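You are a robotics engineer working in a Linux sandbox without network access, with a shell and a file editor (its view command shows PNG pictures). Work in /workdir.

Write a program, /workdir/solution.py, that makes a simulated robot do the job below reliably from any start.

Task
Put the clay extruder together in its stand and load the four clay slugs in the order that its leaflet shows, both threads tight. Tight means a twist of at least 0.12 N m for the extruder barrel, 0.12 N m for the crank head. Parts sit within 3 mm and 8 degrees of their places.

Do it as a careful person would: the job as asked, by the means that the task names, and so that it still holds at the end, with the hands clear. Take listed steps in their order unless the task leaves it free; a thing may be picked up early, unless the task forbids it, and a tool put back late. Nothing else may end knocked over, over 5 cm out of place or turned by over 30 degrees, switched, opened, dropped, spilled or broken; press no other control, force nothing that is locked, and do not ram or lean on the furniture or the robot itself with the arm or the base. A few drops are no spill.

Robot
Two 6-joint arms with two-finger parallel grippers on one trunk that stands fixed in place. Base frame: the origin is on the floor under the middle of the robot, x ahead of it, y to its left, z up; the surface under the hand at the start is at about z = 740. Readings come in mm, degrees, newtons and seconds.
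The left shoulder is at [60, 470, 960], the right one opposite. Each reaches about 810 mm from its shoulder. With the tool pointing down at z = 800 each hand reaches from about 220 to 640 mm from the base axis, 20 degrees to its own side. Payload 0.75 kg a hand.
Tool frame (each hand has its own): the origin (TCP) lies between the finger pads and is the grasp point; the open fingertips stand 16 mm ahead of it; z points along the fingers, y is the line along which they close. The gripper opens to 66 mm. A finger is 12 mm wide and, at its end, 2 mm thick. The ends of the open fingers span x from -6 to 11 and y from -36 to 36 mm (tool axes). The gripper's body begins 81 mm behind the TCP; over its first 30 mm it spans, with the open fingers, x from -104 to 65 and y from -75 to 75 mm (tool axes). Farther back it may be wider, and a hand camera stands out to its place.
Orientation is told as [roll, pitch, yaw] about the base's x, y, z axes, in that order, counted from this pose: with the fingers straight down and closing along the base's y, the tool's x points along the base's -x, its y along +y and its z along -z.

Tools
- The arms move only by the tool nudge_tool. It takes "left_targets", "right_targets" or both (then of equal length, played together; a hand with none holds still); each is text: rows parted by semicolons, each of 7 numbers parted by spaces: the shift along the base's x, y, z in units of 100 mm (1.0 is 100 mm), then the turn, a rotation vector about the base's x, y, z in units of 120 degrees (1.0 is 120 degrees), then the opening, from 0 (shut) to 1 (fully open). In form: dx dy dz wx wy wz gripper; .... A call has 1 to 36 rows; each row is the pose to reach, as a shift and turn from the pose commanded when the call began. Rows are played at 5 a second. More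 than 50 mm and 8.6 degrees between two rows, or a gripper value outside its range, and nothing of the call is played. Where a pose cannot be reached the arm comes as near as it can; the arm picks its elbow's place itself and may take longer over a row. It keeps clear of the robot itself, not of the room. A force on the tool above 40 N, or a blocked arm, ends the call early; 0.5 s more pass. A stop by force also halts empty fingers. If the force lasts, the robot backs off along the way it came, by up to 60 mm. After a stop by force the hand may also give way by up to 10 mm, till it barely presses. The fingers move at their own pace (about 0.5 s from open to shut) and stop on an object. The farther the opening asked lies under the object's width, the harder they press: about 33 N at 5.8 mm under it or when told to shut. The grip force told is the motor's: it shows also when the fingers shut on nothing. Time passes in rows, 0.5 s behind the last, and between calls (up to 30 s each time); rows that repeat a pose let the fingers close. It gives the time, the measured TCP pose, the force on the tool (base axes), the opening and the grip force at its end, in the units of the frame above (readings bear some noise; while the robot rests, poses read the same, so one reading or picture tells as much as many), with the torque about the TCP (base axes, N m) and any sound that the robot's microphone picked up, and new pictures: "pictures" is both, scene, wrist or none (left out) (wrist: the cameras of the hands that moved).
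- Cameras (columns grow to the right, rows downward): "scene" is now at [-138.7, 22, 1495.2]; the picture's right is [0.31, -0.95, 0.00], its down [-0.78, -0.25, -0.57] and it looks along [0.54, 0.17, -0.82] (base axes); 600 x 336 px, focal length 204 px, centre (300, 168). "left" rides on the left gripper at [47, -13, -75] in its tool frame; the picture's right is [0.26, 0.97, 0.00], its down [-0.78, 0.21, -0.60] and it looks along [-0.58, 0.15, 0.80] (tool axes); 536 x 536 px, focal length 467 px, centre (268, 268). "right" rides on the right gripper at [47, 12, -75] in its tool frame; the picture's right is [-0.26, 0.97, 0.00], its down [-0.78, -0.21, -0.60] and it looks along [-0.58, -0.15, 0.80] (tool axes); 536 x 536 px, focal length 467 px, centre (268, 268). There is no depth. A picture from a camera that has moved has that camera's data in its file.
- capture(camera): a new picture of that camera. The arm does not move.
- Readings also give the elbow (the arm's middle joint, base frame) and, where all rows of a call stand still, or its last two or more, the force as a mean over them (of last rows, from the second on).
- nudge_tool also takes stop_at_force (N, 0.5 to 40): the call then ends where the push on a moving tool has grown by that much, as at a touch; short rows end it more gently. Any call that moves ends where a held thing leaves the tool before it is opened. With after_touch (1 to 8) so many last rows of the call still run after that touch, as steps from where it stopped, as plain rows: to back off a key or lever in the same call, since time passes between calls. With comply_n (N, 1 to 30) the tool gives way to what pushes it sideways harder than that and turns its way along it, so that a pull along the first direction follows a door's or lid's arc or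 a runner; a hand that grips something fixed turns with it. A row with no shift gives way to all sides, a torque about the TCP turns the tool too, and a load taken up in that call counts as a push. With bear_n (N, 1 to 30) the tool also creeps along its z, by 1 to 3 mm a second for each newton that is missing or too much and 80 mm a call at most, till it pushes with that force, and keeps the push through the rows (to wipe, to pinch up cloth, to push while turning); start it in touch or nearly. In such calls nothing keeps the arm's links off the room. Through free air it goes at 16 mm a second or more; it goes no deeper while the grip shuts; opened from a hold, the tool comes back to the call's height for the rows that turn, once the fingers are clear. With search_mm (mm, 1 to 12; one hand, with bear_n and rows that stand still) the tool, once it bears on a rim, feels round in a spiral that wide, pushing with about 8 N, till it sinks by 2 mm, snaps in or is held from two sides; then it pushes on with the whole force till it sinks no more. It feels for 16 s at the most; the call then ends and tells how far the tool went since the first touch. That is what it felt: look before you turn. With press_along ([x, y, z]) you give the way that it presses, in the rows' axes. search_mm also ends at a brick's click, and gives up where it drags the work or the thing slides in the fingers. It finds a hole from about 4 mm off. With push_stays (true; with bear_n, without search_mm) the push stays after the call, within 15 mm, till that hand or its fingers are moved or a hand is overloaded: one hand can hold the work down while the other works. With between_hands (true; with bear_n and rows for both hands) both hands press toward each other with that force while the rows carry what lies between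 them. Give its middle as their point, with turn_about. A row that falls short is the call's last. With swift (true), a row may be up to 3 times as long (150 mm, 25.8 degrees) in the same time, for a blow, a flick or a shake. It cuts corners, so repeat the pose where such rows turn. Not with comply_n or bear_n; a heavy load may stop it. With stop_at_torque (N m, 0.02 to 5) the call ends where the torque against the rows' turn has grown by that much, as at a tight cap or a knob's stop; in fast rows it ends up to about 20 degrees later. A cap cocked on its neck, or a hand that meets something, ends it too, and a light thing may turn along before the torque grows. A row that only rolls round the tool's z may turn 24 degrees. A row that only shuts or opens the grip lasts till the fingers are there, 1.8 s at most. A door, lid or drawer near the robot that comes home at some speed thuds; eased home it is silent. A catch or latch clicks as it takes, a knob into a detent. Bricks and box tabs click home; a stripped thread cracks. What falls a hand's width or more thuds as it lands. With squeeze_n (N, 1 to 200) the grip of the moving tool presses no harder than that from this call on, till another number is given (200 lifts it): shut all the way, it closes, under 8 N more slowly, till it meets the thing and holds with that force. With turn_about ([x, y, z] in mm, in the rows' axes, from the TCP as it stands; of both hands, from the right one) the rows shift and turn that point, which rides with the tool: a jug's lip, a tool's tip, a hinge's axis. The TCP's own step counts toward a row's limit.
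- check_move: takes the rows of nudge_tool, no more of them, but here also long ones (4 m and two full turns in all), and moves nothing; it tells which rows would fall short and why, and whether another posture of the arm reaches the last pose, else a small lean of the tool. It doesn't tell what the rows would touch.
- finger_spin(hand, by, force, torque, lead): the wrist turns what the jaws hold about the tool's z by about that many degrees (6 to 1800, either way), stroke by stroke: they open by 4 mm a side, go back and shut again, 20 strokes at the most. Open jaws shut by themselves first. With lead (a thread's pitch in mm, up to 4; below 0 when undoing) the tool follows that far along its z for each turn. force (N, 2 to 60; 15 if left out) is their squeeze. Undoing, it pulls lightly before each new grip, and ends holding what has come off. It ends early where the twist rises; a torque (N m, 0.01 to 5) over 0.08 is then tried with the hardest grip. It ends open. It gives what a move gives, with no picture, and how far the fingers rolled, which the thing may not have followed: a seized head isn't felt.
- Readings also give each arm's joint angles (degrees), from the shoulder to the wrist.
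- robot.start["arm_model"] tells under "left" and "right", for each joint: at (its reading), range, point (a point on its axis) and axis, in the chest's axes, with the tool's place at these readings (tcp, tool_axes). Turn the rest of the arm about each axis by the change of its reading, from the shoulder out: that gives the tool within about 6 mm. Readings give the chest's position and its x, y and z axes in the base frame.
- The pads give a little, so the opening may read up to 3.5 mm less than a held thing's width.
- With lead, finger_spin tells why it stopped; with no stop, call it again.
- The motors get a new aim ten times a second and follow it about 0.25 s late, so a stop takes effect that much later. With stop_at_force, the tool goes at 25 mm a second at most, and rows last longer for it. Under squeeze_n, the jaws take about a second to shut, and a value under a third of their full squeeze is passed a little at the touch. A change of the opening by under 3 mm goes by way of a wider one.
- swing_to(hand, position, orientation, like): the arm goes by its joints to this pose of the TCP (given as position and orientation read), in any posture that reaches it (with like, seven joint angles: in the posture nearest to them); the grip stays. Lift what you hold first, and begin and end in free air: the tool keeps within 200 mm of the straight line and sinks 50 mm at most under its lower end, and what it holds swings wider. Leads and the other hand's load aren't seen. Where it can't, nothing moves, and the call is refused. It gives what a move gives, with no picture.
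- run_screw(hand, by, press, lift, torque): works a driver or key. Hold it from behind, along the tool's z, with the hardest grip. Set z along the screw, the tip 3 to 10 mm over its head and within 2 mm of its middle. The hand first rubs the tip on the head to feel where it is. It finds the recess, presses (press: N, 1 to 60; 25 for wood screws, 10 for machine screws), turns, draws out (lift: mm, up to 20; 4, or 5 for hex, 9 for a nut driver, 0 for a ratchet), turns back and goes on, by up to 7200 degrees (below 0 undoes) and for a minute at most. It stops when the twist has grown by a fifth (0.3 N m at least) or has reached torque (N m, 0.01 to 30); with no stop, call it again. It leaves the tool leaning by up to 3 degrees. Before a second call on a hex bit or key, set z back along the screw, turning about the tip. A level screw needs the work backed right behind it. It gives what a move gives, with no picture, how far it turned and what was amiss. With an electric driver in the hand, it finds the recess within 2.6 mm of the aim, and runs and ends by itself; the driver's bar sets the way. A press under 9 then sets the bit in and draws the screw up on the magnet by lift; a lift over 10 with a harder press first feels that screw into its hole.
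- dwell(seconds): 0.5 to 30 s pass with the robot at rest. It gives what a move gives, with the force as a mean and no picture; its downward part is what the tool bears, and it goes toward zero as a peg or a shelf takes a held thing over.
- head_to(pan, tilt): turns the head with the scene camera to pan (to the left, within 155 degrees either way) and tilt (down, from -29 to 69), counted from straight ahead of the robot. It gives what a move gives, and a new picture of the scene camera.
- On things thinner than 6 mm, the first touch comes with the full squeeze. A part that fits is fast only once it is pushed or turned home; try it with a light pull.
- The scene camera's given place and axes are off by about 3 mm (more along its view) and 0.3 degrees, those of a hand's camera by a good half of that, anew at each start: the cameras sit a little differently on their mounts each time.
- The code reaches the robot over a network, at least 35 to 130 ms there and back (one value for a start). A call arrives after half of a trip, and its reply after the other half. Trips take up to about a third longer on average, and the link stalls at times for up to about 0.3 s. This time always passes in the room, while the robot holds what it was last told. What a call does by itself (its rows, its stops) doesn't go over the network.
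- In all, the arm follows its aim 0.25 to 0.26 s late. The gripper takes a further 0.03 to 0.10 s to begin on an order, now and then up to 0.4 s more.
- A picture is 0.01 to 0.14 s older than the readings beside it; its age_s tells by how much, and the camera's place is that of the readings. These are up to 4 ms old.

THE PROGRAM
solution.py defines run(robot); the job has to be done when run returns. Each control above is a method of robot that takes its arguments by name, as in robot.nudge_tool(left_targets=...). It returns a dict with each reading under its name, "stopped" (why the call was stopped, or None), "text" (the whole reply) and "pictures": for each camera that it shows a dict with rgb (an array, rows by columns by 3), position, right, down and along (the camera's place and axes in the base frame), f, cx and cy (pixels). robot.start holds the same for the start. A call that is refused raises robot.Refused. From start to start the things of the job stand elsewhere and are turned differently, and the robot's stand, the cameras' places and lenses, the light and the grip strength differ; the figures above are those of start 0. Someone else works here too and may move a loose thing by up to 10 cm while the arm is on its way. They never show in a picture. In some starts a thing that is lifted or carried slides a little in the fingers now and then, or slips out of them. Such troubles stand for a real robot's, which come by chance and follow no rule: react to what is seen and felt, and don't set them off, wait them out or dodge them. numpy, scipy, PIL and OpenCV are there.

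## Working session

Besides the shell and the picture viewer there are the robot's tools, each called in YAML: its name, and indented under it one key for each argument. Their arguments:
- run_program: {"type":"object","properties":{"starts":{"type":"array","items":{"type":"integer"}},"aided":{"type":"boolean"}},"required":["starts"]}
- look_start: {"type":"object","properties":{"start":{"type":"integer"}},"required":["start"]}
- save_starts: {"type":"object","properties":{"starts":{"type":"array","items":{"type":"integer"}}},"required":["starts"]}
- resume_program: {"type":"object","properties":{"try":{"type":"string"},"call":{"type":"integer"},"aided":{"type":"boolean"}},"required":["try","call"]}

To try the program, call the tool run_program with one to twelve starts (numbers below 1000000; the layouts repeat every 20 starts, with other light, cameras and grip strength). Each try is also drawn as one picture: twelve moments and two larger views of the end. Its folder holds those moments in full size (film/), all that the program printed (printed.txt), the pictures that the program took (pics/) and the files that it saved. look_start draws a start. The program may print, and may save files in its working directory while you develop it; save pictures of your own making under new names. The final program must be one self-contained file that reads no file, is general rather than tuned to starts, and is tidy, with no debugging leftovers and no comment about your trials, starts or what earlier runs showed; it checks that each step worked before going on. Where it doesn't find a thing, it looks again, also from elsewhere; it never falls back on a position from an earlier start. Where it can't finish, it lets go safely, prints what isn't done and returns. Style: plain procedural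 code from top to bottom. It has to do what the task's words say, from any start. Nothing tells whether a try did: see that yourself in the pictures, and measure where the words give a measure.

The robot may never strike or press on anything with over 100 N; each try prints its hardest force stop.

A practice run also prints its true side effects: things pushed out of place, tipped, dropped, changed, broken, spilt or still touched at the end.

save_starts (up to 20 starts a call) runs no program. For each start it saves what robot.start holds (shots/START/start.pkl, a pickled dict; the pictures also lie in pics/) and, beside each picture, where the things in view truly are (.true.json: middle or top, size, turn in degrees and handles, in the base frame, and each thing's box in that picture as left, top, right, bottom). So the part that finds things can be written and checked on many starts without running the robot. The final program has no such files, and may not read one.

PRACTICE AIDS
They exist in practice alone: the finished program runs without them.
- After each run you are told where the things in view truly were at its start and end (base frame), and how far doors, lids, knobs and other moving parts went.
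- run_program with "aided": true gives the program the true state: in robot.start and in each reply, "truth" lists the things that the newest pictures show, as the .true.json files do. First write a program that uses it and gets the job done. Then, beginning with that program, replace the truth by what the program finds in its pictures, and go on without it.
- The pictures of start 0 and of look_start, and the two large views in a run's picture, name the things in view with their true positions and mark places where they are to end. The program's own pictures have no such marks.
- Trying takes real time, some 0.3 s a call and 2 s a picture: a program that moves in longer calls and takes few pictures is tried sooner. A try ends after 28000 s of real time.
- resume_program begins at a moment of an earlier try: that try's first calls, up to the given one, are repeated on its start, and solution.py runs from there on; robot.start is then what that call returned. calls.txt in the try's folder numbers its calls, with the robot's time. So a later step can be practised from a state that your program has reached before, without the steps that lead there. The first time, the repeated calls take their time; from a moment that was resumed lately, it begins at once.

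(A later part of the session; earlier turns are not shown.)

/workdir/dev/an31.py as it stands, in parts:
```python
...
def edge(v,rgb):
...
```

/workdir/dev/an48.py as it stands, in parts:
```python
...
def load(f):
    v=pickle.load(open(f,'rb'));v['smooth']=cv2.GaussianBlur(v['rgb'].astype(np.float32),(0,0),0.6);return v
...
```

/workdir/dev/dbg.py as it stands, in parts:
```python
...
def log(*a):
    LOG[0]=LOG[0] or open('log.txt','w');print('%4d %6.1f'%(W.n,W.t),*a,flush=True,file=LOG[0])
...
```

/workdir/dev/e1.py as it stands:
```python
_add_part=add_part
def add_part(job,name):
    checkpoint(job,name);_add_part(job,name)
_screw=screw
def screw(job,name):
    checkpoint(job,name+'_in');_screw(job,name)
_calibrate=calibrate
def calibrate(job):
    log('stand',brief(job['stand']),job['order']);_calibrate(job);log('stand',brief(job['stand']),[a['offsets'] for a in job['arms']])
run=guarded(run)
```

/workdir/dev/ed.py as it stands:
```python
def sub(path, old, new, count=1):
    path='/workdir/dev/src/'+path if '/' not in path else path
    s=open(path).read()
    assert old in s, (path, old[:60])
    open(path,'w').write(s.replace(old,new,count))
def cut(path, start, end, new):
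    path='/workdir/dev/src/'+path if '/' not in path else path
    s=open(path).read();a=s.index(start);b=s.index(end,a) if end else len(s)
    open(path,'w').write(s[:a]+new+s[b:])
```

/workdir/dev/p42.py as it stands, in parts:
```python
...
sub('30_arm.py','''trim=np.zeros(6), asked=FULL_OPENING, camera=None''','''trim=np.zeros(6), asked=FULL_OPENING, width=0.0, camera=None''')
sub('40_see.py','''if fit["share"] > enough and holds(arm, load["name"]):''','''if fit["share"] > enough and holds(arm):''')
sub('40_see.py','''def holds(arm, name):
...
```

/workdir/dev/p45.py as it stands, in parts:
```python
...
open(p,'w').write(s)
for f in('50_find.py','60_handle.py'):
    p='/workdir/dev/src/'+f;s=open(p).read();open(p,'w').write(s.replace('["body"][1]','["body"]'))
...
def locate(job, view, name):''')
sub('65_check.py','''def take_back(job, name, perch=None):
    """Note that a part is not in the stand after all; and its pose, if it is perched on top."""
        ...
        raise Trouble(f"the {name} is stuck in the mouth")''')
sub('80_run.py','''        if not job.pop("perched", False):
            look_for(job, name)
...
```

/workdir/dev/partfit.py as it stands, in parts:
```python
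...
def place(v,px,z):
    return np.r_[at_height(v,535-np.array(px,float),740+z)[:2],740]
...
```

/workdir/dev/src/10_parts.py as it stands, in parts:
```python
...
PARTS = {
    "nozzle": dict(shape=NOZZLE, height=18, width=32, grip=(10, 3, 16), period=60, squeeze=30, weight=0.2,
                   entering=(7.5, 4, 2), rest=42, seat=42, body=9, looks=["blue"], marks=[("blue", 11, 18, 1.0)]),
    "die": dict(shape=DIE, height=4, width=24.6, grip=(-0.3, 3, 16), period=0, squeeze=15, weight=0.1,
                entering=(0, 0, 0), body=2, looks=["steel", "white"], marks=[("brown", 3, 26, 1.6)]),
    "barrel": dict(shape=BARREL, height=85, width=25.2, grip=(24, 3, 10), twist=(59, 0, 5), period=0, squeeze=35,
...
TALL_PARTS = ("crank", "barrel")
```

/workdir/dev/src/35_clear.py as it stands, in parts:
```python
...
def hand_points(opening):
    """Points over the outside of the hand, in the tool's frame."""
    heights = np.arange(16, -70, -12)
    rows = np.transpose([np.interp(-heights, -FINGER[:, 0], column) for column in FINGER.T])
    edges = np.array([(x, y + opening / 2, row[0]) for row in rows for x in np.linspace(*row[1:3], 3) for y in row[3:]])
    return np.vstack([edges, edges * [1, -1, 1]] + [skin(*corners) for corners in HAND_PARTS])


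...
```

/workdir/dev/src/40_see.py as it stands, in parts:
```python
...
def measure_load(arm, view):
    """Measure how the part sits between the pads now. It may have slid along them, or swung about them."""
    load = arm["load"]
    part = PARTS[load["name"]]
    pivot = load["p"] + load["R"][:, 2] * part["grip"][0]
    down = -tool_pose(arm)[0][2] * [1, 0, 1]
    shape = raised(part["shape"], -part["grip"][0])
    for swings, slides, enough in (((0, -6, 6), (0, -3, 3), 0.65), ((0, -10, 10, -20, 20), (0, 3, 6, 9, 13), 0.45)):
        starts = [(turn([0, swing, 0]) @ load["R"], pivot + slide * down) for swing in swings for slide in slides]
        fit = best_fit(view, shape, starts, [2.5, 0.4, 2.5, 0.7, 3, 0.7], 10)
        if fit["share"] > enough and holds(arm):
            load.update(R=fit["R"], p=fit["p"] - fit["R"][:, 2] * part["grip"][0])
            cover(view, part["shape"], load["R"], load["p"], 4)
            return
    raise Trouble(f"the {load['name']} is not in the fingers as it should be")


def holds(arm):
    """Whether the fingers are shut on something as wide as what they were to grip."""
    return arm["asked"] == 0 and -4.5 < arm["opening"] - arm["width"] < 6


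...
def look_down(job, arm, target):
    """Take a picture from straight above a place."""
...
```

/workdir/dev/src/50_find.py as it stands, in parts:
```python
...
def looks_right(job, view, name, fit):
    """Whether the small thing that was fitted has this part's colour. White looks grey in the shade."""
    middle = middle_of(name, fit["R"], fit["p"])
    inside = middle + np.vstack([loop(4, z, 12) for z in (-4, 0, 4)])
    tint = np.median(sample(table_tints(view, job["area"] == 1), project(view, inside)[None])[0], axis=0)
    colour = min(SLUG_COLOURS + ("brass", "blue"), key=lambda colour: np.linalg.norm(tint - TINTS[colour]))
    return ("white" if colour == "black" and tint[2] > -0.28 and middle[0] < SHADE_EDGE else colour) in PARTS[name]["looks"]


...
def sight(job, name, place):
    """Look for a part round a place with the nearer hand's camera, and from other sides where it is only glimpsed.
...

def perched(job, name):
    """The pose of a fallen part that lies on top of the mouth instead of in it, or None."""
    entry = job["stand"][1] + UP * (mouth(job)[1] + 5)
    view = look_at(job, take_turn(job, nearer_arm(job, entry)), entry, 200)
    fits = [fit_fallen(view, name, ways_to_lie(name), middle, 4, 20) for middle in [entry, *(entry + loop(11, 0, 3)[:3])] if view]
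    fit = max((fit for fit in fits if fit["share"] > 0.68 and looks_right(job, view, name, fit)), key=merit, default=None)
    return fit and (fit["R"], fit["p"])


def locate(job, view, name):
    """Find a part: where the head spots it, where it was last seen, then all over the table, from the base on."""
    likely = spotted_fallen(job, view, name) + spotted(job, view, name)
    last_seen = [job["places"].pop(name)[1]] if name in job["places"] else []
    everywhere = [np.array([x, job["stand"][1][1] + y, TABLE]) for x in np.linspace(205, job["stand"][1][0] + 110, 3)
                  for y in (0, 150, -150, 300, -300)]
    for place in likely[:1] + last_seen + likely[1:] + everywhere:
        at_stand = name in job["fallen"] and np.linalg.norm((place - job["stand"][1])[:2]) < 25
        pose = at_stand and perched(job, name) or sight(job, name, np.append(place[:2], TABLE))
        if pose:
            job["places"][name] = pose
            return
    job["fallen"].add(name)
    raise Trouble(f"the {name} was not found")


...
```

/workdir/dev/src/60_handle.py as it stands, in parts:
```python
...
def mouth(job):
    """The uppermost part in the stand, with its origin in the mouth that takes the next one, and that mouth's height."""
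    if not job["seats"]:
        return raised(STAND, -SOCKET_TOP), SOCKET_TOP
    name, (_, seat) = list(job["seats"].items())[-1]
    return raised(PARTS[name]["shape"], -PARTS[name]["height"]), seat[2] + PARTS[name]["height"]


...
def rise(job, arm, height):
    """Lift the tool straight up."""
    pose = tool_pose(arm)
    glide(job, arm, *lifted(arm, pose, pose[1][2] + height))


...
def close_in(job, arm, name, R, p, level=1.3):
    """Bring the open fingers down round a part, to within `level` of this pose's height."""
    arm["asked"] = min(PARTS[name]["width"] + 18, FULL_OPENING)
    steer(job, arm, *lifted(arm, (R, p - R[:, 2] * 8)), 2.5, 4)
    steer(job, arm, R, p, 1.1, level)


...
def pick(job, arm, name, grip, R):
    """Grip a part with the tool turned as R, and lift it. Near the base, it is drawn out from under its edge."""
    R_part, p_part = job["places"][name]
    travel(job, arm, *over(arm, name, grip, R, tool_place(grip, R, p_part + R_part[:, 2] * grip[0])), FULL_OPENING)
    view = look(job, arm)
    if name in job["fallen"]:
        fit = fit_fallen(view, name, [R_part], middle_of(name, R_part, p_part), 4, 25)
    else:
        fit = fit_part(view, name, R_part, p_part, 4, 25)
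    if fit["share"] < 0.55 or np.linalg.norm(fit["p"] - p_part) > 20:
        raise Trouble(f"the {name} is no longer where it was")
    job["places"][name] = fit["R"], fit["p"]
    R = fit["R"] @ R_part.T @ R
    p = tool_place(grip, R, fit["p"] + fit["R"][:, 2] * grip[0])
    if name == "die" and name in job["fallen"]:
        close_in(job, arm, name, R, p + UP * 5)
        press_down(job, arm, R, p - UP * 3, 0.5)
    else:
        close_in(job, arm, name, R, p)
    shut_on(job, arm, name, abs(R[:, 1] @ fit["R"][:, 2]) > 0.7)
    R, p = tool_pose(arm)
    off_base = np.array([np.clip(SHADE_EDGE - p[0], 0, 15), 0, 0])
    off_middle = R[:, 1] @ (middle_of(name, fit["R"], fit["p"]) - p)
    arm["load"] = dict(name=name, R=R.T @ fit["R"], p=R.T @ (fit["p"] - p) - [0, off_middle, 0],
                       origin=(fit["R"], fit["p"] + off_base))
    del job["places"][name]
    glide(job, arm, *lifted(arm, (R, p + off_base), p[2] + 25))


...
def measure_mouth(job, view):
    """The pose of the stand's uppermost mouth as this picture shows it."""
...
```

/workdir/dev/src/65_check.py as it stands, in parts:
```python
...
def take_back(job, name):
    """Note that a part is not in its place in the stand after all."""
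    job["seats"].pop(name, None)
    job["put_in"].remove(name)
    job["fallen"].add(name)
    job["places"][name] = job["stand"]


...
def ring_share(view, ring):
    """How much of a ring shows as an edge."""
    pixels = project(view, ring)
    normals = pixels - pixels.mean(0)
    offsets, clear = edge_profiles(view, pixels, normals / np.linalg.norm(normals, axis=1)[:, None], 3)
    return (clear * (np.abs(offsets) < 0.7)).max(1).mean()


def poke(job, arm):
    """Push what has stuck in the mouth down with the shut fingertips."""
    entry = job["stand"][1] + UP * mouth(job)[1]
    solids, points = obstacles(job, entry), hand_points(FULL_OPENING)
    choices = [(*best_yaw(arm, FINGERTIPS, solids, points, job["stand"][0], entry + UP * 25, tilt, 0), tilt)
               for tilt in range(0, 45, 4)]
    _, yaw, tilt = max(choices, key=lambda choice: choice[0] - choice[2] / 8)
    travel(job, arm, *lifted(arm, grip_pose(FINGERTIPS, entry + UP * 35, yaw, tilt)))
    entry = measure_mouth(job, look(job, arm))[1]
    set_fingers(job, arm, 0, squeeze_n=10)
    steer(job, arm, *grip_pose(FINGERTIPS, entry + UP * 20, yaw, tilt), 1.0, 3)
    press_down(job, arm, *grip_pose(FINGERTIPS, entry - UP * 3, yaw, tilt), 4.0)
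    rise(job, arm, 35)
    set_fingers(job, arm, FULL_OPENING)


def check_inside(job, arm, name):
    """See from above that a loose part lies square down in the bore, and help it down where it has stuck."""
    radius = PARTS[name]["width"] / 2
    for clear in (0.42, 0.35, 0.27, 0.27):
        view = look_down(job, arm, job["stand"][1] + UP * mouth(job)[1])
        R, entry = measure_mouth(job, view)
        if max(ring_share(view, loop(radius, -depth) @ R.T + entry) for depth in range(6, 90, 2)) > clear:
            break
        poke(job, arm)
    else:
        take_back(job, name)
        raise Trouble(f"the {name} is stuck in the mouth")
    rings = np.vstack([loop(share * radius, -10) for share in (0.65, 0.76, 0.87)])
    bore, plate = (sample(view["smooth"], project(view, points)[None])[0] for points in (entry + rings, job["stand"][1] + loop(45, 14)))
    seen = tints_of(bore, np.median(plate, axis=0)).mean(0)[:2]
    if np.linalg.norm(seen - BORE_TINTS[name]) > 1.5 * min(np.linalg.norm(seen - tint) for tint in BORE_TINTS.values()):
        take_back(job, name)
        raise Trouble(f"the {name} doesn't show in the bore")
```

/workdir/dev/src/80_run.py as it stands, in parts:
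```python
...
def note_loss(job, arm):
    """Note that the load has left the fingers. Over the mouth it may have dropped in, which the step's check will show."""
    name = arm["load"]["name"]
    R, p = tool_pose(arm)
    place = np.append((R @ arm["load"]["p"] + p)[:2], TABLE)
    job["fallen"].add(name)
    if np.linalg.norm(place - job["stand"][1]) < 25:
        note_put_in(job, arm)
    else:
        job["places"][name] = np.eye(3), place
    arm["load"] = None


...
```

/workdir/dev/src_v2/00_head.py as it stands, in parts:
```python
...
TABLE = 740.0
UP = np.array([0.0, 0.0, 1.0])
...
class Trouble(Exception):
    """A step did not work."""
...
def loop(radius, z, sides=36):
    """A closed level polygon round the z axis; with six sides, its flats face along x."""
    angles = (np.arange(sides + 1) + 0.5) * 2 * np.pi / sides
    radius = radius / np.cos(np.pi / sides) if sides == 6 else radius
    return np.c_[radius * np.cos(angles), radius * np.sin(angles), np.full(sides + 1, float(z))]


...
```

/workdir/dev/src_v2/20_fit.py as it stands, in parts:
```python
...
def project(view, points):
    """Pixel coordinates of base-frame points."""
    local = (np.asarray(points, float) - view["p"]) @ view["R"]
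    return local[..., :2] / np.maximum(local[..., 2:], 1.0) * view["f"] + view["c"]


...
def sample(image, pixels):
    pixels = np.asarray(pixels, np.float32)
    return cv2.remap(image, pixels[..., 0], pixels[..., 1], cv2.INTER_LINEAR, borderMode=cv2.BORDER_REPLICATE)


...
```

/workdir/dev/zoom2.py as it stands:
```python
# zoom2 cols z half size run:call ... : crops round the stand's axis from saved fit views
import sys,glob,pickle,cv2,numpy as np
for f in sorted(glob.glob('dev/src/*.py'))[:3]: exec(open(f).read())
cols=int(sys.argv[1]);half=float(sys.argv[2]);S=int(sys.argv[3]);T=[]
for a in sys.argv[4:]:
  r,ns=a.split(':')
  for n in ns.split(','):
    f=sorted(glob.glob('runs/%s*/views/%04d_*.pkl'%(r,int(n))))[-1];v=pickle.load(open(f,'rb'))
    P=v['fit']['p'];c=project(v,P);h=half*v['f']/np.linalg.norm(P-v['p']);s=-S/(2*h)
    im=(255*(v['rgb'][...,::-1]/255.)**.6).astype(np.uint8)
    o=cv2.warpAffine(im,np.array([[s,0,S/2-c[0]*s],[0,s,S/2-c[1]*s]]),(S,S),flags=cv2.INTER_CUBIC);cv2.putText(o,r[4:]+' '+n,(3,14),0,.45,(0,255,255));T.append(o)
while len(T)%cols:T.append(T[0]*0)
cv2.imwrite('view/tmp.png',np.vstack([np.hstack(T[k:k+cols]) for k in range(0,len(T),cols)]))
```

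```bash
cd /workdir/dev; cat > p46.py <<'E'
from ed import *
cut('65_check.py','def poke(job, arm):','    entry = job','''def lies_square(view, name, R, entry, clear):
    """Whether a loose part lies square in the bore: the die hides all the blue under it, the others show a round rim."""
    radius = PARTS[name]["width"] / 2
    if name == "die":
        red, _, blue = sample(view["smooth"], project(view, entry + loop(0.8 * radius, -9))[None])[0].T + 8
        return np.ptp(np.log(blue / red)) < 0.45
    return max(ring_share(view, loop(radius, -depth) @ R.T + entry) for depth in range(6, 90, 2)) > clear


def poke(job, arm, depth):
    """Push what has stuck in the mouth so far down with the shut fingertips."""
''')
sub('65_check.py','entry - UP * 3, yaw','entry - UP * depth, yaw')
sub('65_check.py','    rise(job, arm, 35)\n','    rise(job, arm, 32 + depth)\n')
cut('65_check.py','    radius = PARTS[name]["width"] / 2\n    for clear','    bore, plate','''    for clear in (0.42, 0.33, 0.27, 0.27):
        view = look_down(job, arm, job["stand"][1] + UP * mouth(job)[1])
        R, entry = measure_mouth(job, view)
        if lies_square(view, name, R, entry, clear):
            break
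        poke(job, arm, 10 if name == "die" else 3)
    else:
        take_back(job, name)
        raise Trouble(f"the {name} is stuck in the mouth")
    rings = np.vstack([loop(share * PARTS[name]["width"], -10) for share in (0.325, 0.38, 0.435)])
''')
sub('40_see.py','arm["opening"] - arm["width"] < 6','arm["opening"] - arm["width"] < 0.2 * arm["width"]')
sub('40_see.py','''    for swings, slides, enough in (((0, -6, 6), (0, -3, 3), 0.65), ((0, -10, 10, -20, 20), (0, 3, 6, 9, 13), 0.45)):''',
'''    far = range(0, 25 if load["name"] in TALL_PARTS else 13, 3)
    for swings, slides, enough in (((0, -6, 6), (0, -3, 3), 0.65), ((0, -10, 10, -20, 20), far, 0.45)):''')
sub('50_find.py','loop(4, z, 12) for z','loop(14 if name == "nozzle" else 4, z, 12) for z')
sub('60_handle.py','''    if name == "die" and name in job["fallen"]:
        close_in''','''    if at_stand(job, p):
        p[2] = max(p[2], job["stand"][1][2] + mouth(job)[1] + 2 - (hand_points(0) @ R[2]).min())
        close_in(job, arm, name, R, p)
    elif name == "die" and name in job["fallen"]:
        close_in''')
sub('60_handle.py','''Near the base, it is drawn out from under its edge."""''','''

    On the stand, the fingertips keep above the mouth. Near the base, the part is drawn out from under its edge.
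    """'''.replace('\n\n','\n\n',1))
sub('60_handle.py','and lift it. \n','and lift it.\n')
sub('50_find.py','def perched(job, name):','''def at_stand(job, place):
    return np.linalg.norm((place - job["stand"][1])[:2]) < 25


def perched(job, name):''')
cut('50_find.py','        at_stand = name in','        if pose:','''        pose = perched(job, name) if name in job["fallen"] and at_stand(job, place) else None
        pose = pose or sight(job, name, np.append(place[:2], TABLE))
''')
sub('80_run.py','if np.linalg.norm(place - job["stand"][1]) < 25:','if at_stand(job, place):')
E
python3 p46.py; cd ..; sed -n '/^def pick/,/^def holding_pose/p' dev/src/60_handle.py
```

```text
def pick(job, arm, name, grip, R):
    """Grip a part with the tool turned as R, and lift it.

    On the stand, the fingertips keep above the mouth. Near the base, the part is drawn out from under its edge.
    """
    R_part, p_part = job["places"][name]
    travel(job, arm, *over(arm, name, grip, R, tool_place(grip, R, p_part + R_part[:, 2] * grip[0])), FULL_OPENING)
    view = look(job, arm)
    if name in job["fallen"]:
        fit = fit_fallen(view, name, [R_part], middle_of(name, R_part, p_part), 4, 25)
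    else:
        fit = fit_part(view, name, R_part, p_part, 4, 25)
    if fit["share"] < 0.55 or np.linalg.norm(fit["p"] - p_part) > 20:
        raise Trouble(f"the {name} is no longer where it was")
    job["places"][name] = fit["R"], fit["p"]
    R = fit["R"] @ R_part.T @ R
    p = tool_place(grip, R, fit["p"] + fit["R"][:, 2] * grip[0])
    if at_stand(job, p):
        p[2] = max(p[2], job["stand"][1][2] + mouth(job)[1] + 2 - (hand_points(0) @ R[2]).min())
        close_in(job, arm, name, R, p)
    elif name == "die" and name in job["fallen"]:
        close_in(job, arm, name, R, p + UP * 5)
        press_down(job, arm, R, p - UP * 3, 0.5)
    else:
        close_in(job, arm, name, R, p)
    shut_on(job, arm, name, abs(R[:, 1] @ fit["R"][:, 2]) > 0.7)
    R, p = tool_pose(arm)
    off_base = np.array([np.clip(SHADE_EDGE - p[0], 0, 15), 0, 0])
    off_middle = R[:, 1] @ (middle_of(name, fit["R"], fit["p"]) - p)
    arm["load"] = dict(name=name, R=R.T @ fit["R"], p=R.T @ (fit["p"] - p) - [0, off_middle, 0],
                       origin=(fit["R"], fit["p"] + off_base))
    del job["places"][name]
    glide(job, arm, *lifted(arm, (R, p + off_base), p[2] + 25))


def holding_pose(arm, R, p):
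```

```bash
cd /workdir/dev; python3 - <<'E'
from ed import *
sub('60_handle.py','2 - (hand_points(0) @ R[2]).min())','2 - min(R[2] @ [x, 0, 16] for x in (-2, 8)))')
E
cd ..; python3 dev/build.py dev/dbg.py dev/e1.py dev/x_drop2.py; python3 -c "import ast;ast.parse(open('solution.py').read())"
```

```text
1851 lines
```

run_program:
  starts: [205,211,215]

```text
start 205: the program ran to its end; ended at 1741 s after 724 calls; force stops 0; side effects: none; picture: runs/035_start205/film.png
truly, at the start (base frame, mm): extruder nozzle middle [531.0, 5.0, 749.0], turned 164.0 degrees; die disc middle [336.0, -91.0, 757.0], turned -115.0 degrees; purple clay slug middle [490.0, 170.0, 747.0], turned 75.0 degrees; white clay slug middle [405.0, -122.0, 747.0], turned 29.0 degrees; black clay slug middle [333.0, 157.0, 747.0], turned -120.0 degrees; brass piston middle [518.0, 70.0, 748.0], turned -103.0 degrees; extruder barrel middle [238.0, 74.0, 783.0], turned 2.0 degrees; crank head middle [498.0, -181.0, 779.0], turned 146.0 degrees; die rest middle [336.0, -91.0, 747.0], turned -115.0 degrees; extruder stand middle [425.0, 35.0, 765.0], turned -90.0 degrees; oval teal stone middle [365.0, -285.0, 745.0], turned -90.0 degrees; label middle [393.0, 373.0, 802.0], turned -90.0 degrees; round yellow stone middle [430.0, -285.0, 745.0], turned -105.0 degrees; small daisy stone middle [330.0, -332.0, 745.0], turned -70.0 degrees; label stand middle [395.0, 373.0, 771.0], turned -90.0 degrees; purple teardrop stone middle [398.0, -334.0, 745.0], turned -115.0 degrees
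truly, at the end (base frame, mm): extruder nozzle middle [424.0, 35.0, 794.0], turned 149.0 degrees; black clay slug middle [413.0, 35.0, 844.0], turned -49.0 degrees; brass piston middle [406.0, 35.0, 881.0], turned -110.0 degrees; extruder barrel middle [416.0, 35.0, 835.0], turned 128.0 degrees; crank head middle [498.0, -181.0, 779.0], turned 146.0 degrees; label middle [393.0, 373.0, 802.0], turned -90.0 degrees; brass necklace middle [394.0, -490.0, 753.0], turned -90.0 degrees; pink mailer right inner wall middle [343.0, 463.0, 741.0], turned to -0.0 degrees (shut 90.0, open 0.0); label stand middle [395.0, 373.0, 771.0], turned -90.0 degrees; setting pad middle [395.0, -490.0, 745.0], turned -90.0 degrees; pink mailer right outer wall middle [343.0, 525.0, 741.0], turned to -0.0 degrees (shut 90.0, open 0.0); pink mailer right front ear middle [265.0, 534.0, 741.0], turned to -0.0 degrees (shut 90.0, open 0.0); pink mailer right back ear middle [421.0, 534.0, 741.0], turned to 0.0 degrees (shut 90.0, open 0.0); small daisy stone middle [330.0, -332.0, 745.0], turned -70.0 degrees; purple teardrop stone middle [398.0, -334.0, 745.0], turned -115.0 degrees; pink mailer middle [343.0, 635.0, 741.0], turned -90.0 degrees
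truly, parts that move: pink mailer right inner wall turns from 90 (shut) to 0 (open) degrees: -0 at the start, -0 to -0 on the way, -0 at the end; pink mailer right wall top turns from 90 (shut) to 0 (open) degrees: -0 at the start, -0 to -0 on the way, -0 at the end; pink mailer right outer wall turns from 90 (shut) to 0 (open) degrees: -0 at the start, -0 to -0 on the way, -0 at the end; pink mailer right front ear turns from 90 (shut) to 0 (open) degrees: -0 at the start, -0 to -0 on the way, -0 at the end; pink mailer right back ear turns from 90 (shut) to 0 (open) degrees: 0 at the start, 0 to 0 on the way, 0 at the end; pink mailer right lid wing turns from 90 (shut) to 0 (open) degrees: 0 at the start, 0 to 0 on the way, 0 at the end; pink mailer front wall turns from 90 (shut) to 0 (open) degrees: 0 at the start, 0 to 0 on the way, 0 at the end
{'nozzle': 'table', 'die': 'table', 'purple': 'mouth', 'white': 'table', 'pink': 'mouth', 'black': 'mouth', 'piston': 'mouth'}
nozzle: dropped on purpose, table
die: dropped on purpose, table
purple: dropped on purpose, mouth
white: the white is no longer where it was
white: dropped on purpose, table
pink: dropped on purpose, mouth
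pink: the pink is stuck in the mouth
black: dropped on purpose, mouth
black: the black is stuck in the mouth
piston: dropped on purpose, mouth
piston: the extruder doesn't show as it should
piston: the extruder doesn't show as it should
piston: the extruder doesn't show as it should
piston: the extruder doesn't show as it should
piston: the extruder doesn't show as it should
Stopped, because the piston could not be put in its place. Not done: piston, crank.

start 211: the program ran to its end; ended at 1824 s after 558 calls; force stops 0; side effects: none; picture: runs/035_start211/film.png
truly, at the start (base frame, mm): extruder nozzle middle [492.0, -127.0, 749.0], turned -9.0 degrees; brass piston middle [490.0, -177.0, 748.0], turned -103.0 degrees; extruder barrel middle [417.0, 118.0, 783.0], turned -132.0 degrees; crank head middle [489.0, 43.0, 779.0], turned -140.0 degrees; die rest middle [311.0, -198.0, 747.0], turned -105.0 degrees; extruder stand middle [375.0, -65.0, 765.0], turned -90.0 degrees; label middle [343.0, 273.0, 802.0], turned -90.0 degrees; label stand middle [345.0, 273.0, 771.0], turned -90.0 degrees; extruder leaflet middle [666.0, -114.0, 873.0], turned -96.0 degrees; purple teardrop stone middle [348.0, -434.0, 745.0], turned -115.0 degrees; small daisy stone middle [280.0, -432.0, 745.0], turned -70.0 degrees; pink mailer right inner wall middle [293.0, 363.0, 741.0], turned to -0.0 degrees (shut 90.0, open 0.0); pink mailer right outer wall middle [293.0, 425.0, 741.0], turned to -0.0 degrees (shut 90.0, open 0.0); pink mailer right back ear middle [371.0, 434.0, 741.0], turned to 0.0 degrees (shut 90.0, open 0.0)
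truly, at the end (base frame, mm): extruder nozzle middle [375.0, -65.0, 791.0], turned -30.0 degrees; extruder barrel middle [417.0, 118.0, 783.0], turned -132.0 degrees; crank head middle [489.0, 43.0, 779.0], turned -140.0 degrees; purple teardrop stone middle [348.0, -434.0, 745.0], turned -115.0 degrees; pink mailer right back ear middle [371.0, 434.0, 741.0], turned to 0.0 degrees (shut 90.0, open 0.0); small daisy stone middle [280.0, -432.0, 745.0], turned -70.0 degrees; pink mailer right outer wall middle [293.0, 425.0, 741.0], turned to -0.0 degrees (shut 90.0, open 0.0); pink mailer back wall middle [373.0, 535.0, 741.0], turned to -0.0 degrees (shut 90.0, open 0.0); pink mailer middle [293.0, 535.0, 741.0], turned -90.0 degrees; square pink stone middle [415.0, -432.0, 745.0], turned -80.0 degrees; round yellow stone middle [380.0, -385.0, 745.0], turned -105.0 degrees; brass necklace middle [344.0, -590.0, 753.0], turned -90.0 degrees; label middle [343.0, 273.0, 802.0], turned -90.0 degrees; setting pad middle [345.0, -590.0, 745.0], turned -90.0 degrees; pink mailer right inner wall middle [293.0, 363.0, 741.0], turned to -0.0 degrees (shut 90.0, open 0.0); pink mailer right lid wing middle [453.0, 441.0, 741.0], turned to 0.0 degrees (shut 90.0, open 0.0)
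truly, parts that move: pink mailer right inner wall turns from 90 (shut) to 0 (open) degrees: -0 at the start, -0 to -0 on the way, -0 at the end; pink mailer right outer wall turns from 90 (shut) to 0 (open) degrees: -0 at the start, -0 to -0 on the way, -0 at the end; pink mailer right back ear turns from 90 (shut) to 0 (open) degrees: 0 at the start, 0 to 0 on the way, 0 at the end; pink mailer back wall turns from 90 (shut) to 0 (open) degrees: -0 at the start, -0 to -0 on the way, -0 at the end; pink mailer right front ear turns from 90 (shut) to 0 (open) degrees: -0 at the start, -0 to -0 on the way, -0 at the end; pink mailer right lid wing turns from 90 (shut) to 0 (open) degrees: 0 at the start, 0 to 0 on the way, 0 at the end; pink mailer front wall turns from 90 (shut) to 0 (open) degrees: 0 at the start, 0 to 0 on the way, 0 at the end; pink mailer lid turns from 90 (shut) to 0 (open) degrees: -0 at the start, -0 to -0 on the way, -0 at the end
{'nozzle': 'mouth', 'die': 'mouth', 'purple': 'mouth', 'white': 'table', 'pink': 'table', 'black': 'mouth', 'piston': 'mouth'}
nozzle: the nozzle is no longer where it was
nozzle: dropped on purpose, mouth
nozzle: the nozzle doesn't show in the stand
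die: dropped on purpose, mouth
die: the die is stuck in the mouth
die: the die was not found
die: the die was not found
die: the die was not found
die: the die was not found
Stopped, because the die could not be put in its place. Not done: die, barrel, purple, white, pink, black, piston, crank.

start 215: the program ran to its end; ended at 1483 s after 606 calls; force stops 0; side effects: nk square a tipped; ex pink on the floor; nk square a was pushed out of place; picture: runs/035_start215/film.png
truly, at the start (base frame, mm): extruder nozzle middle [273.0, 90.0, 749.0], turned 95.0 degrees; die disc middle [425.0, -325.0, 757.0], turned -115.0 degrees; purple clay slug middle [519.0, -133.0, 747.0], turned 172.0 degrees; white clay slug middle [447.0, -5.0, 747.0], turned 166.0 degrees; black clay slug middle [548.0, -34.0, 747.0], turned -89.0 degrees; brass piston middle [369.0, 78.0, 748.0], turned 47.0 degrees; extruder barrel middle [552.0, -388.0, 783.0], turned -164.0 degrees; crank head middle [439.0, 62.0, 779.0], turned -17.0 degrees; label middle [393.0, 223.0, 802.0], turned -90.0 degrees; label stand middle [395.0, 223.0, 771.0], turned -90.0 degrees; pink mailer right inner wall middle [343.0, 313.0, 741.0], turned to -0.0 degrees (shut 90.0, open 0.0); extruder stand middle [425.0, -115.0, 765.0], turned -90.0 degrees; pink mailer right wall top middle [343.0, 344.0, 741.0], turned to -0.0 degrees (shut 90.0, open 0.0); pink mailer right outer wall middle [343.0, 375.0, 741.0], turned to -0.0 degrees (shut 90.0, open 0.0); die rest middle [425.0, -325.0, 747.0], turned -115.0 degrees; pink mailer right front ear middle [265.0, 384.0, 741.0], turned to -0.0 degrees (shut 90.0, open 0.0)
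truly, at the end (base frame, mm): extruder barrel middle [425.0, -115.0, 833.0], turned -132.0 degrees; crank head middle [439.0, 62.0, 779.0], turned -17.0 degrees; small daisy stone middle [330.0, -482.0, 745.0], turned -70.0 degrees; pink mailer middle [343.0, 485.0, 741.0], turned -90.0 degrees; oval teal stone middle [365.0, -435.0, 745.0], turned -90.0 degrees; purple teardrop stone middle [398.0, -484.0, 745.0], turned -115.0 degrees; pink mailer front wall middle [264.0, 485.0, 741.0], turned to 0.0 degrees (shut 90.0, open 0.0); pink mailer back wall middle [423.0, 485.0, 741.0], turned to -0.0 degrees (shut 90.0, open 0.0); round yellow stone middle [430.0, -435.0, 745.0], turned -105.0 degrees; pink mailer right outer wall middle [343.0, 375.0, 741.0], turned to -0.0 degrees (shut 90.0, open 0.0); pink mailer right front ear middle [265.0, 384.0, 741.0], turned to -0.0 degrees (shut 90.0, open 0.0); pink mailer left outer wall middle [343.0, 595.0, 741.0], turned to -0.0 degrees (shut 90.0, open 0.0); pink mailer right back ear middle [421.0, 384.0, 741.0], turned to 0.0 degrees (shut 90.0, open 0.0); pink mailer left front ear middle [265.0, 586.0, 741.0], turned to -0.0 degrees (shut 90.0, open 0.0); pink mailer left back ear middle [421.0, 586.0, 741.0], turned to 0.0 degrees (shut 90.0, open 0.0); pink mailer right inner wall middle [343.0, 313.0, 741.0], turned to -0.0 degrees (shut 90.0, open 0.0)
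truly, parts that move: pink mailer right inner wall turns from 90 (shut) to 0 (open) degrees: -0 at the start, -0 to -0 on the way, -0 at the end; pink mailer right wall top turns from 90 (shut) to 0 (open) degrees: -0 at the start, -0 to -0 on the way, -0 at the end; pink mailer right outer wall turns from 90 (shut) to 0 (open) degrees: -0 at the start, -0 to -0 on the way, -0 at the end; pink mailer right front ear turns from 90 (shut) to 0 (open) degrees: -0 at the start, -0 to -0 on the way, -0 at the end; pink mailer front wall turns from 90 (shut) to 0 (open) degrees: 0 at the start, 0 to 0 on the way, 0 at the end; pink mailer back wall turns from 90 (shut) to 0 (open) degrees: -0 at the start, -0 to -0 on the way, -0 at the end; pink mailer right back ear turns from 90 (shut) to 0 (open) degrees: 0 at the start, 0 to 0 on the way, 0 at the end; pink mailer left outer wall turns from 90 (shut) to 0 (open) degrees: -0 at the start, -0 to -0 on the way, -0 at the end
{'nozzle': 'mouth', 'die': 'table', 'purple': 'mouth', 'white': 'table', 'pink': 'mouth', 'black': 'mouth', 'piston': 'table'}
nozzle: dropped on purpose, mouth
nozzle: the nozzle doesn't show in the stand
nozzle: the fingers did not close on the nozzle
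nozzle: the fingers did not close on the nozzle
nozzle: the fingers did not close on the nozzle
die: dropped on purpose, table
die: the fingers did not close on the die
die: the fingers did not close on the die
die: the fingers did not close on the die
purple: the purple is no longer where it was
purple: dropped on purpose, mouth
white: dropped on purpose, table
pink: dropped on purpose, mouth
pink: the pink doesn't show in the bore
pink: the pink is no longer where it was
pink: the pink is no longer where it was
pink: the pink is no longer where it was
pink: the pink is no longer where it was
Stopped, because the pink could not be put in its place. Not done: pink, black, piston, crank.
```

```bash
cd /workdir; grep -n "black\|piston" runs/035_start205/log.txt | grep -v "fit fallen" | cut -c1-150 | sed -n 1,40p
```

```text
1:   5   10.4 stand (R[ 0.  0. -1.] [426.6  31.1 740. ]) ['purple', 'white', 'pink', 'black']
517: 540 1236.4 CHECKPOINT black
519: 542 1243.6 locate   black
525: 544 1249.0   plan  black -> {score=9.50 arm=left R=R[ 73.8 160.2  -2.6]}
526: 544 1249.0 pick  left black (8 3 16) R[ 73.8 160.2  -2.6]
534: 557 1277.0 DROP black mouth [420.4  31.  913. ]
535: 557 1277.0 PRINT black: dropped on purpose, mouth
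538: 557 1277.0 check_inside  left black
591: 615 1427.0 check_inside TROUBLE the black is stuck in the mouth
592: 615 1427.0 PRINT black: the black is stuck in the mouth
595: 617 1433.5 locate   black
618: 623 1453.1   perched  black -> (R[ 57.1  74.8 -67.4] [417.3  43.  877.9])
619: 623 1453.1 turn_over  black
621: 624 1466.0 pick  right black (7.50 3 12) R[ -85.2 -105.7  -46.6]
634: 643 1514.7 locate   black
643: 645 1520.0   plan  black -> {score=7.27 arm=right R=R[-107.6  127.9   15.1]}
644: 645 1520.0 pick  right black (8 3 16) R[-107.6  127.9   15.1]
650: 651 1538.5 put_in  right black
660: 665 1565.2   line_up  right black -> (R[-0.1  0.4 54.7] [417.9  34.4 876.4])
663: 667 1569.2   lower  right black R[-0.1  0.4 54.7] [417.9  34.4 876.4] -> True
666: 670 1574.4 check_inside  right black
671: 672 1581.5 CHECKPOINT piston
673: 674 1589.6 locate   piston
677: 676 1595.7   plan  piston -> {score=3.23 arm=left R=R[ 32.3 169.1  -2.3]}
678: 676 1595.7 pick  left piston (8.50 3 16) R[ 32.3 169.1  -2.3]
686: 688 1623.7 DROP piston mouth [409.8  37.5 911. ]
687: 688 1623.7 PRINT piston: dropped on purpose, mouth
690: 688 1623.7 check_inside  left piston
714: 707 1676.4 PRINT piston: the extruder doesn't show as it should
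716: 707 1676.4 check_inside  left piston
727: 711 1691.1 PRINT piston: the extruder doesn't show as it should
729: 711 1691.1 check_inside  left piston
740: 715 1705.4 PRINT piston: the extruder doesn't show as it should
742: 715 1705.4 check_inside  left piston
753: 719 1720.0 PRINT piston: the extruder doesn't show as it should
755: 719 1720.0 check_inside  left piston
766: 723 1734.5 PRINT piston: the extruder doesn't show as it should
768: 723 1734.5 PRINT Stopped, because the piston could not be put in its place. Not done: piston, crank.
```

```bash
cd /workdir; grep -n "fingers 0 ->\|measure_mouth  \|down \|PRINT\|DROP\|STOP" runs/035_start205/log.txt | awk '$2>=440' | cut -c1-170 | tail -70
```

```text
419: 441  984.7   measure_mouth   -> (R[-0.5 -0.1 -0.3] [417.4  35.9 873.9])
424: 443  992.2   measure_mouth   -> (R[-0.5  0.2 -0. ] [418.   35.5 876.3])
425: 444  998.1   fingers 0 -> 0.0 0.0
427: 452 1013.5   down 0:-0.3,-0.1,16.0 0:0.2,-0.4,15.8 0.5:-1.0,0.9,16.1 1:0.9,-0.3,16.0 2:-0.1,-0.2,15.6 4:0.5,-0.0,15.1
432: 456 1023.3   measure_mouth   -> (R[-0.5 -0.  -0.3] [417.4  35.8 874.1])
437: 458 1030.9   measure_mouth   -> (R[-0.5  0.3 -0.2] [418.2  35.3 875.7])
438: 459 1036.5   fingers 0 -> 0.0 0.0
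440: 467 1051.8   down 0:-0.8,0.2,16.5 0:-0.0,-0.2,16.5 0.5:-0.7,0.9,16.4 1:0.2,-0.6,16.2 2:-0.3,0.4,15.9 4:0.1,0.0,15.6
445: 471 1061.6   measure_mouth   -> (R[-0.5  0.  -0.3] [417.8  35.8 873.7])
450: 473 1069.0   measure_mouth   -> (R[-0.6  0.4 -0.2] [418.2  35.3 876.4])
451: 474 1074.8   fingers 0 -> 0.0 0.0
453: 481 1088.4   down 0:-0.6,1.2,15.7 0:0.4,0.1,15.6 0.5:0.7,-0.7,15.8 1:-0.3,1.0,15.3 2:-0.4,0.8,15.2 4:-0.1,0.5,14.7
457: 483 1092.3 PRINT pink: the pink is stuck in the mouth
476: 499 1143.5   fingers 0 -> 17.7 9.9
477: 500 1145.5 set_down  left R[ 0.  -0.  21.6] [458.  255.1 739.6]
480: 506 1164.1   down 0:0.6,1.4,14.1 0:1.1,0.4,10.6 0:0.8,1.4,7.0 0:3.1,-0.8,7.0
495: 519 1193.3   fingers 0 -> 17.7 9.7
501: 523 1204.3   measure_mouth   -> (R[-0.6  0.2 -0.1] [418.1  35.3 875.9])
508: 535 1225.1   down 0:-0.6,-0.3,5.4 0:-0.8,0.2,-1.3
515: 540 1236.4   measure_mouth   -> (R[-0.6 -0.1 -0.3] [416.9  35.9 873.8])
531: 553 1266.1   fingers 0 -> 17.6 10.3
534: 557 1277.0 DROP black mouth [420.4  31.  913. ]
535: 557 1277.0 PRINT black: dropped on purpose, mouth
541: 559 1283.2   measure_mouth   -> (R[-0.7 -0.1 -0.3] [417.2  36.  873.6])
546: 561 1290.8   measure_mouth   -> (R[-0.7  0.3 -0.2] [418.1  35.5 875.6])
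547: 562 1296.3   fingers 0 -> 0.1 0.1
549: 570 1312.0   down 0:-0.4,0.7,17.4 0:-0.3,0.5,16.7 0:0.4,-0.5,16.9 0.5:-0.6,0.9,16.5 1:0.4,-0.4,16.5 2:-0.3,1.0,16.4 4:0.4,-0.0,15.8
554: 574 1321.7   measure_mouth   -> (R[-0.7  0.  -0.5] [417.3  35.9 873.6])
559: 576 1329.0   measure_mouth   -> (R[-0.5  0.3 -0.2] [418.1  35.3 875.9])
560: 577 1334.5   fingers 0 -> 0.4 0.0
562: 584 1348.2   down 0:-1.4,0.2,16.6 0:-0.4,-0.5,16.5 0.5:-0.3,-0.7,16.5 1:-0.8,-0.1,16.3 2:-0.7,-0.1,16.2 4:0.2,-1.0,15.9
567: 588 1358.0   measure_mouth   -> (R[-0.5  0.  -0.3] [417.5  35.8 873.5])
572: 590 1365.5   measure_mouth   -> (R[-0.5  0.3 -0.1] [418.2  35.3 875.7])
573: 591 1371.0   fingers 0 -> 0.0 0.0
575: 599 1386.5   down 0:-1.2,0.2,16.8 0:-0.6,-0.5,16.4 0.5:-0.5,-0.5,16.4 1:-0.7,0.5,16.5 2:-0.8,0.6,16.3 4:0.5,-0.9,16.2
580: 603 1396.3   measure_mouth   -> (R[-0.6  0.  -0.3] [417.4  35.8 873.7])
585: 605 1403.9   measure_mouth   -> (R[-0.5  0.3 -0.1] [418.3  35.2 875.6])
586: 606 1409.8   fingers 0 -> 0.1 0.1
588: 613 1423.4   down 0:-0.9,-0.3,16.7 0:0.2,-1.0,16.7 0.5:0.5,-1.5,16.7 1:-0.8,0.4,16.6 2:-0.8,0.3,16.4 4:0.3,-0.5,16.0
592: 615 1427.0 PRINT black: the black is stuck in the mouth
626: 629 1478.5   fingers 0 -> 17.6 9.6
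627: 630 1480.5 set_down  right R[-0.  -0.  80.1] [ 398.  -184.9  739.6]
630: 637 1501.1   down 0:-1.2,1.0,12.9 0:1.4,1.4,8.8 0:1.3,1.3,5.2 0:1.7,2.4,4.9
649: 650 1536.5   fingers 0 -> 17.9 9.8
655: 654 1547.2   measure_mouth   -> (R[-0.2  0.3  0.1] [417.9  34.4 876.4])
662: 667 1569.2   down 0:-0.8,-0.4,4.0 0:-1.2,-0.8,-2.0
669: 672 1581.5   measure_mouth   -> (R[-0.5  0.1  0.2] [415.9  34.7 872.5])
683: 684 1613.9   fingers 0 -> 17.4 19.1
686: 688 1623.7 DROP piston mouth [409.8  37.5 911. ]
687: 688 1623.7 PRINT piston: dropped on purpose, mouth
693: 690 1630.0   measure_mouth   -> (R[-0.6 -0.2 -0.3] [415.9  36.5 873.6])
698: 692 1637.5   measure_mouth   -> (R[-0.5  0.3 -0.1] [417.8  35.5 876.4])
699: 693 1643.1   fingers 0 -> 0.1 26.1
701: 701 1659.0   down 0:-1.3,0.3,14.7 0:-1.5,1.1,7.4 0:-0.0,0.5,7.1 0.5:1.6,-0.2,6.8 1:1.3,1.0,6.7 2:2.0,0.4,6.3 4:-0.0,3.2,-2.0
706: 705 1668.9   measure_mouth   -> (R[ 0.4 -0.6 -0. ] [414.6  35.3 873.1])
714: 707 1676.4 PRINT piston: the extruder doesn't show as it should
719: 709 1683.5   measure_mouth   -> (R[ 0.1 -0.5 -0.1] [414.1  34.9 873.7])
727: 711 1691.1 PRINT piston: the extruder doesn't show as it should
732: 713 1697.9   measure_mouth   -> (R[-0.  -1.1 -0.1] [412.9  35.5 873.8])
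740: 715 1705.4 PRINT piston: the extruder doesn't show as it should
745: 717 1712.5   measure_mouth   -> (R[ 0.5 -0.2  0.1] [414.7  34.9 875.1])
753: 719 1720.0 PRINT piston: the extruder doesn't show as it should
758: 721 1727.0   measure_mouth   -> (R[ 0.  -0.9 -0.1] [413.8  35.5 872.5])
766: 723 1734.5 PRINT piston: the extruder doesn't show as it should
768: 723 1734.5 PRINT Stopped, because the piston could not be put in its place. Not done: piston, crank.
```

```bash
cd /workdir; python3 dev/zoom2.py 4 45 390 035_start205:690,692,705,707 035_start211:$(grep -A3 "check_inside  .* die" runs/035_start211/log.txt | grep "fit measure_mouth" | head -1 | awk '{print $1}'); sed -n '/DROP die/,/PRINT die: the die was not found/p' runs/035_start211/log.txt | grep -v "fit fit_part\|travel" | cut -c1-170 | head -70
```

```text
 108  283.1 DROP die mouth [370.8 -59.5 830.1]
 108  283.1 PRINT die: dropped on purpose, mouth
 108  283.1 recover 
 108  283.1 note_loss  right
 110  285.6   fingers 66.0 -> 65.5 0.1
 111  288.6   rise 70 [ 0.8  0.3 69.8]
 111  288.6 check_inside  right die
 113  292.8   fit measure_mouth share 0.88 n 805 p [371.8 -65.  800.8] r [0.5 0.4 0. ] sd [0.  0.  0.1 0.1 0.1 0.1] from [372.  -65.  799.8]
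 113  292.8   measure_mouth   -> (R[0.5 0.4 0. ] [371.8 -65.1 801.5])
 113  292.8 poke  right 10
 115  298.6   fit measure_mouth share 0.86 n 852 p [371.7 -65.1 800.8] r [ 0.  -0.6 -0.5] sd [0.  0.  0.1 0.1 0.1 0.1] from [372.  -65.  799.8]
 115  298.6   measure_mouth   -> (R[ 0.  -0.6 -0.5] [371.3 -65.7 802. ])
 116  304.2   fingers 0 -> 0.0 24.6
 117  306.0   steer 1.0 3 -0.6,-0.4,-13.6/0.2 0.7,0.1,1.0/0.3 | lead [-0. -0. -0.  0.  0. -0.]
 131  333.4   down 0:-0.4,-1.6,24.6 0:0.5,-0.6,20.5 0:0.4,-0.4,16.5 0:-0.8,-1.2,11.4 0:0.8,0.4,7.7 0:1.2,1.6,7.7 0.5:-1.1,0.2,5.3 0.5:0.5,2.4,4.2 0.5:-0.2,2.8,3.1 0.5:-0.
 132  335.8   rise 42 [ 0.2  0.3 41.3]
 133  337.2   fingers 66.0 -> 66.1 0.0
 135  341.6   fit measure_mouth share 0.88 n 805 p [372.  -65.1 800.6] r [ 0.7  0.5 -0. ] sd [0.  0.  0.1 0.1 0.1 0.1] from [372.  -65.  799.8]
 135  341.6   measure_mouth   -> (R[ 0.7  0.5 -0. ] [372.1 -65.1 801.3])
 135  341.6 poke  right 10
 137  347.4   fit measure_mouth share 0.86 n 850 p [371.9 -65.  800.8] r [ 0.1 -0.6 -0.5] sd [0.  0.  0.1 0.1 0.1 0.1] from [372.  -65.  799.8]
 137  347.4   measure_mouth   -> (R[ 0.1 -0.6 -0.5] [371.8 -65.6 801.8])
 138  353.0   fingers 0 -> 0.1 24.5
 140  356.4   steer 1.0 3 0.3,-0.2,-13.0/0.2 0.9,1.6,2.1/0.5 -0.8,-0.3,-1.3/0.2 | lead [-0.  -0.   0.   0.  -0.1 -0.1]
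 152  379.4   down 0:-1.8,-2.2,24.3 0:-0.6,0.4,19.5 0:-1.0,-3.1,12.6 0:0.0,-0.1,9.2 0:-1.1,-0.6,5.5 0:-0.1,1.3,4.5 0:-0.6,2.4,3.0 0:-0.8,2.3,3.0 0.5:-1.4,1.6,2.8 1:-1.6,2
 153  381.8   rise 42 [-0.  -0.8 41.5]
 154  383.1   fingers 66.0 -> 65.8 0.1
 156  387.4   fit measure_mouth share 0.87 n 803 p [372.  -65.1 800.6] r [0.6 0.4 0. ] sd [0.  0.  0.1 0.1 0.1 0.1] from [372.  -65.  799.8]
 156  387.4   measure_mouth   -> (R[0.6 0.4 0. ] [372.1 -65.1 801.3])
 156  387.4 poke  right 10
 158  393.4   fit measure_mouth share 0.86 n 850 p [371.8 -65.1 800.9] r [ 0.  -0.6 -0.5] sd [0.  0.  0.1 0.1 0.1 0.1] from [372.  -65.  799.8]
 158  393.4   measure_mouth   -> (R[ 0.  -0.6 -0.5] [371.5 -65.8 802. ])
 159  399.1   fingers 0 -> 0.2 0.1
 161  402.4   steer 1.0 3 0.5,0.1,-13.1/0.0 1.1,1.7,1.5/0.5 -0.1,-0.6,-0.5/0.1 | lead [-0.1  0.1 -0.1  0.1  0.1 -0. ]
 171  421.4   down 0:-0.2,-0.5,24.0 0:-0.3,-0.9,19.2 0:-0.8,-1.1,14.0 0:-0.4,-0.9,9.3 0:-0.8,0.1,5.1 0:-0.9,1.3,3.3 0:-1.0,1.9,2.1 0:-1.3,1.7,1.9 0.5:-2.0,1.1,1.2 1:-2.2,
 172  423.8   rise 42 [ 0.4  0.6 41.8]
 173  425.1   fingers 66.0 -> 65.8 0.1
 175  429.5   fit measure_mouth share 0.84 n 804 p [372.5 -64.9 800.8] r [0.5 0.9 0.1] sd [0.  0.  0.1 0.1 0.1 0.1] from [372.  -65.  799.8]
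 175  429.5   measure_mouth   -> (R[0.5 0.9 0.1] [372.5 -65.  801.2])
 175  429.5 poke  right 10
 177  435.2   fit measure_mouth share 0.89 n 846 p [372.1 -65.4 802. ] r [-0.1  0.4  0.1] sd [0.  0.  0.1 0.1 0.1 0.1] from [372.  -65.  799.8]
 177  435.2   measure_mouth   -> (R[-0.1  0.4  0.1] [372.  -65.8 802.7])
 178  440.9   fingers 0 -> 0.0 24.4
 180  444.2   steer 1.0 3 0.7,0.2,-14.2/0.2 0.9,2.9,1.1/0.5 -0.0,-0.7,-0.1/0.2 | lead [-0.   0.1 -0.2  0.   0.1  0. ]
 186  456.0   down 0:0.4,-1.0,25.0 0:-0.9,-0.6,19.3 0:-1.5,-1.4,14.3 0:0.3,0.5,10.5 0:-0.3,-0.9,5.7 0:-1.3,1.1,0.6
 187  458.4   rise 42 [ 0.6  0.6 42.1]
 188  459.7   fingers 66.0 -> 65.8 0.1
 188  459.7 check_inside TROUBLE the die is stuck in the mouth
 188  459.7 PRINT die: the die is stuck in the mouth
 188  459.7 recover 
 190  462.3   fingers 66.0 -> 65.8 0.0
 191  465.4   rise 70 [ 0.4  0.6 70.1]
 193  471.6 locate   die
 193  471.6 look_at  right [ 282. -104.  742.] 270 0.00
 195  478.7   fit fallen die lean 39 hd -20 share 0.56 n 39 p [ 275.7 -109.8  748.1] r [  3.8  39.  -27.5] sd [0.3 2.1 3.7 5.9 3.6 7.6] from [ 274.  -104.   752.3]
 195  478.7   fit fallen die lean 34 hd 92 share 0.87 n 19 p [197.9 175.3 744.2] r [-27.1  25.6  87.3] sd [1.3 5.1 2.8 2.1 4.6 9.3] from [200.  180.  752.3]
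 195  478.7   fit fallen die lean 1 hd -121 share 0.06 n 15 p [491.3 220.2 750.4] r [ 0.8 -0.5  0.2] sd [ 2.6  5.1  2.8  8.8  8.4 10. ] from [496.  218.  752.3]
 195  478.7   fit fallen die lean 0 hd 21 share -0.05 n 13 p [420.4 228.3 751.3] r [-0.1  0.2  0. ] sd [ 3.1  5.3  3.   9.   9.7 10. ] from [420.  228.  752.3]
 195  478.7   fit fallen die lean 1 hd -162 share 0.01 n 45 p [ 272.2 -142.3  753.1] r [ 0.3 -0.9 -0.3] sd [0.9 2.5 5.  8.8 9.4 9.9] from [ 270.  -148.   752.3]
 195  478.7   fit fallen die lean 1 hd 151 share 0.01 n 50 p [ 276.9 -174.2  749.3] r [-0.4 -0.8 -0.6] sd [0.6 1.6 5.5 9.6 9.2 9.4] from [ 270.  -168.   752.3]
 195  478.7 look_at  right [ 276.9 -110.2  742. ] 270 0.00
 197  483.7   fit fallen die lean 37 hd -22 share 0.66 n 38 p [ 275.6 -109.4  747.2] r [  4.6  36.8 -29.2] sd [0.3 2.2 3.6 5.3 4.1 7.2] from [ 274.  -104.   752.3]
 197  483.7   fit fallen die lean 33 hd 91 share 0.85 n 18 p [198.2 174.1 744.3] r [-26.6  25.7  87.2] sd [1.3 5.2 2.8 2.2 4.5 9.3] from [200.  178.  752.3]
 197  483.7   fit fallen die lean 2 hd 146 share 0.05 n 16 p [490.  216.  748.3] r [-0.8 -1.3 -0.1] sd [ 2.6  5.1  2.9  8.8  9.  10. ] from [492.  216.  752.3]
 197  483.7   fit fallen die lean 25 hd -92 share 0.22 n 17 p [397.  226.4 750. ] r [ 20.5  18.7 -88.1] sd [1.6 5.3 2.7 9.1 8.9 9.8] from [404.  224.  752.3]
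 197  483.7   fit fallen die lean 1 hd 168 share 0.04 n 19 p [489.1 215.  747.3] r [-0.3 -1.2  0.1] sd [ 2.6  5.1  2.8  8.2  8.3 10. ] from [490.  216.  752.3]
 197  483.7   fit fallen die lean 32 hd 87 share 0.91 n 19 p [472.3 177.2 741.5] r [-24.1  26.7  87. ] sd [2.5 4.8 2.6 2.4 4.7 9.3] from [474.  182.  752.3]
 197  483.7 look_at  right [ 276.7 -109.9  742. ] 220 50.00
 199  489.0   fit fallen die lean 38 hd -22 share 0.61 n 44 p [ 275.5 -107.9  745.5] r [  5.1  38.2 -27.3] sd [0.3 1.7 3.1 5.7 3.6 7.2] from [ 274.  -104.   752.3]
 199  489.0   fit fallen die lean 1 hd -136 share 0.03 n 21 p [200.5 224.8 748.9] r [ 0.5 -0.5 -0.4] sd [ 1.5  5.4  2.7  8.2  8.2 10. ] from [204.  226.  752.3]
```

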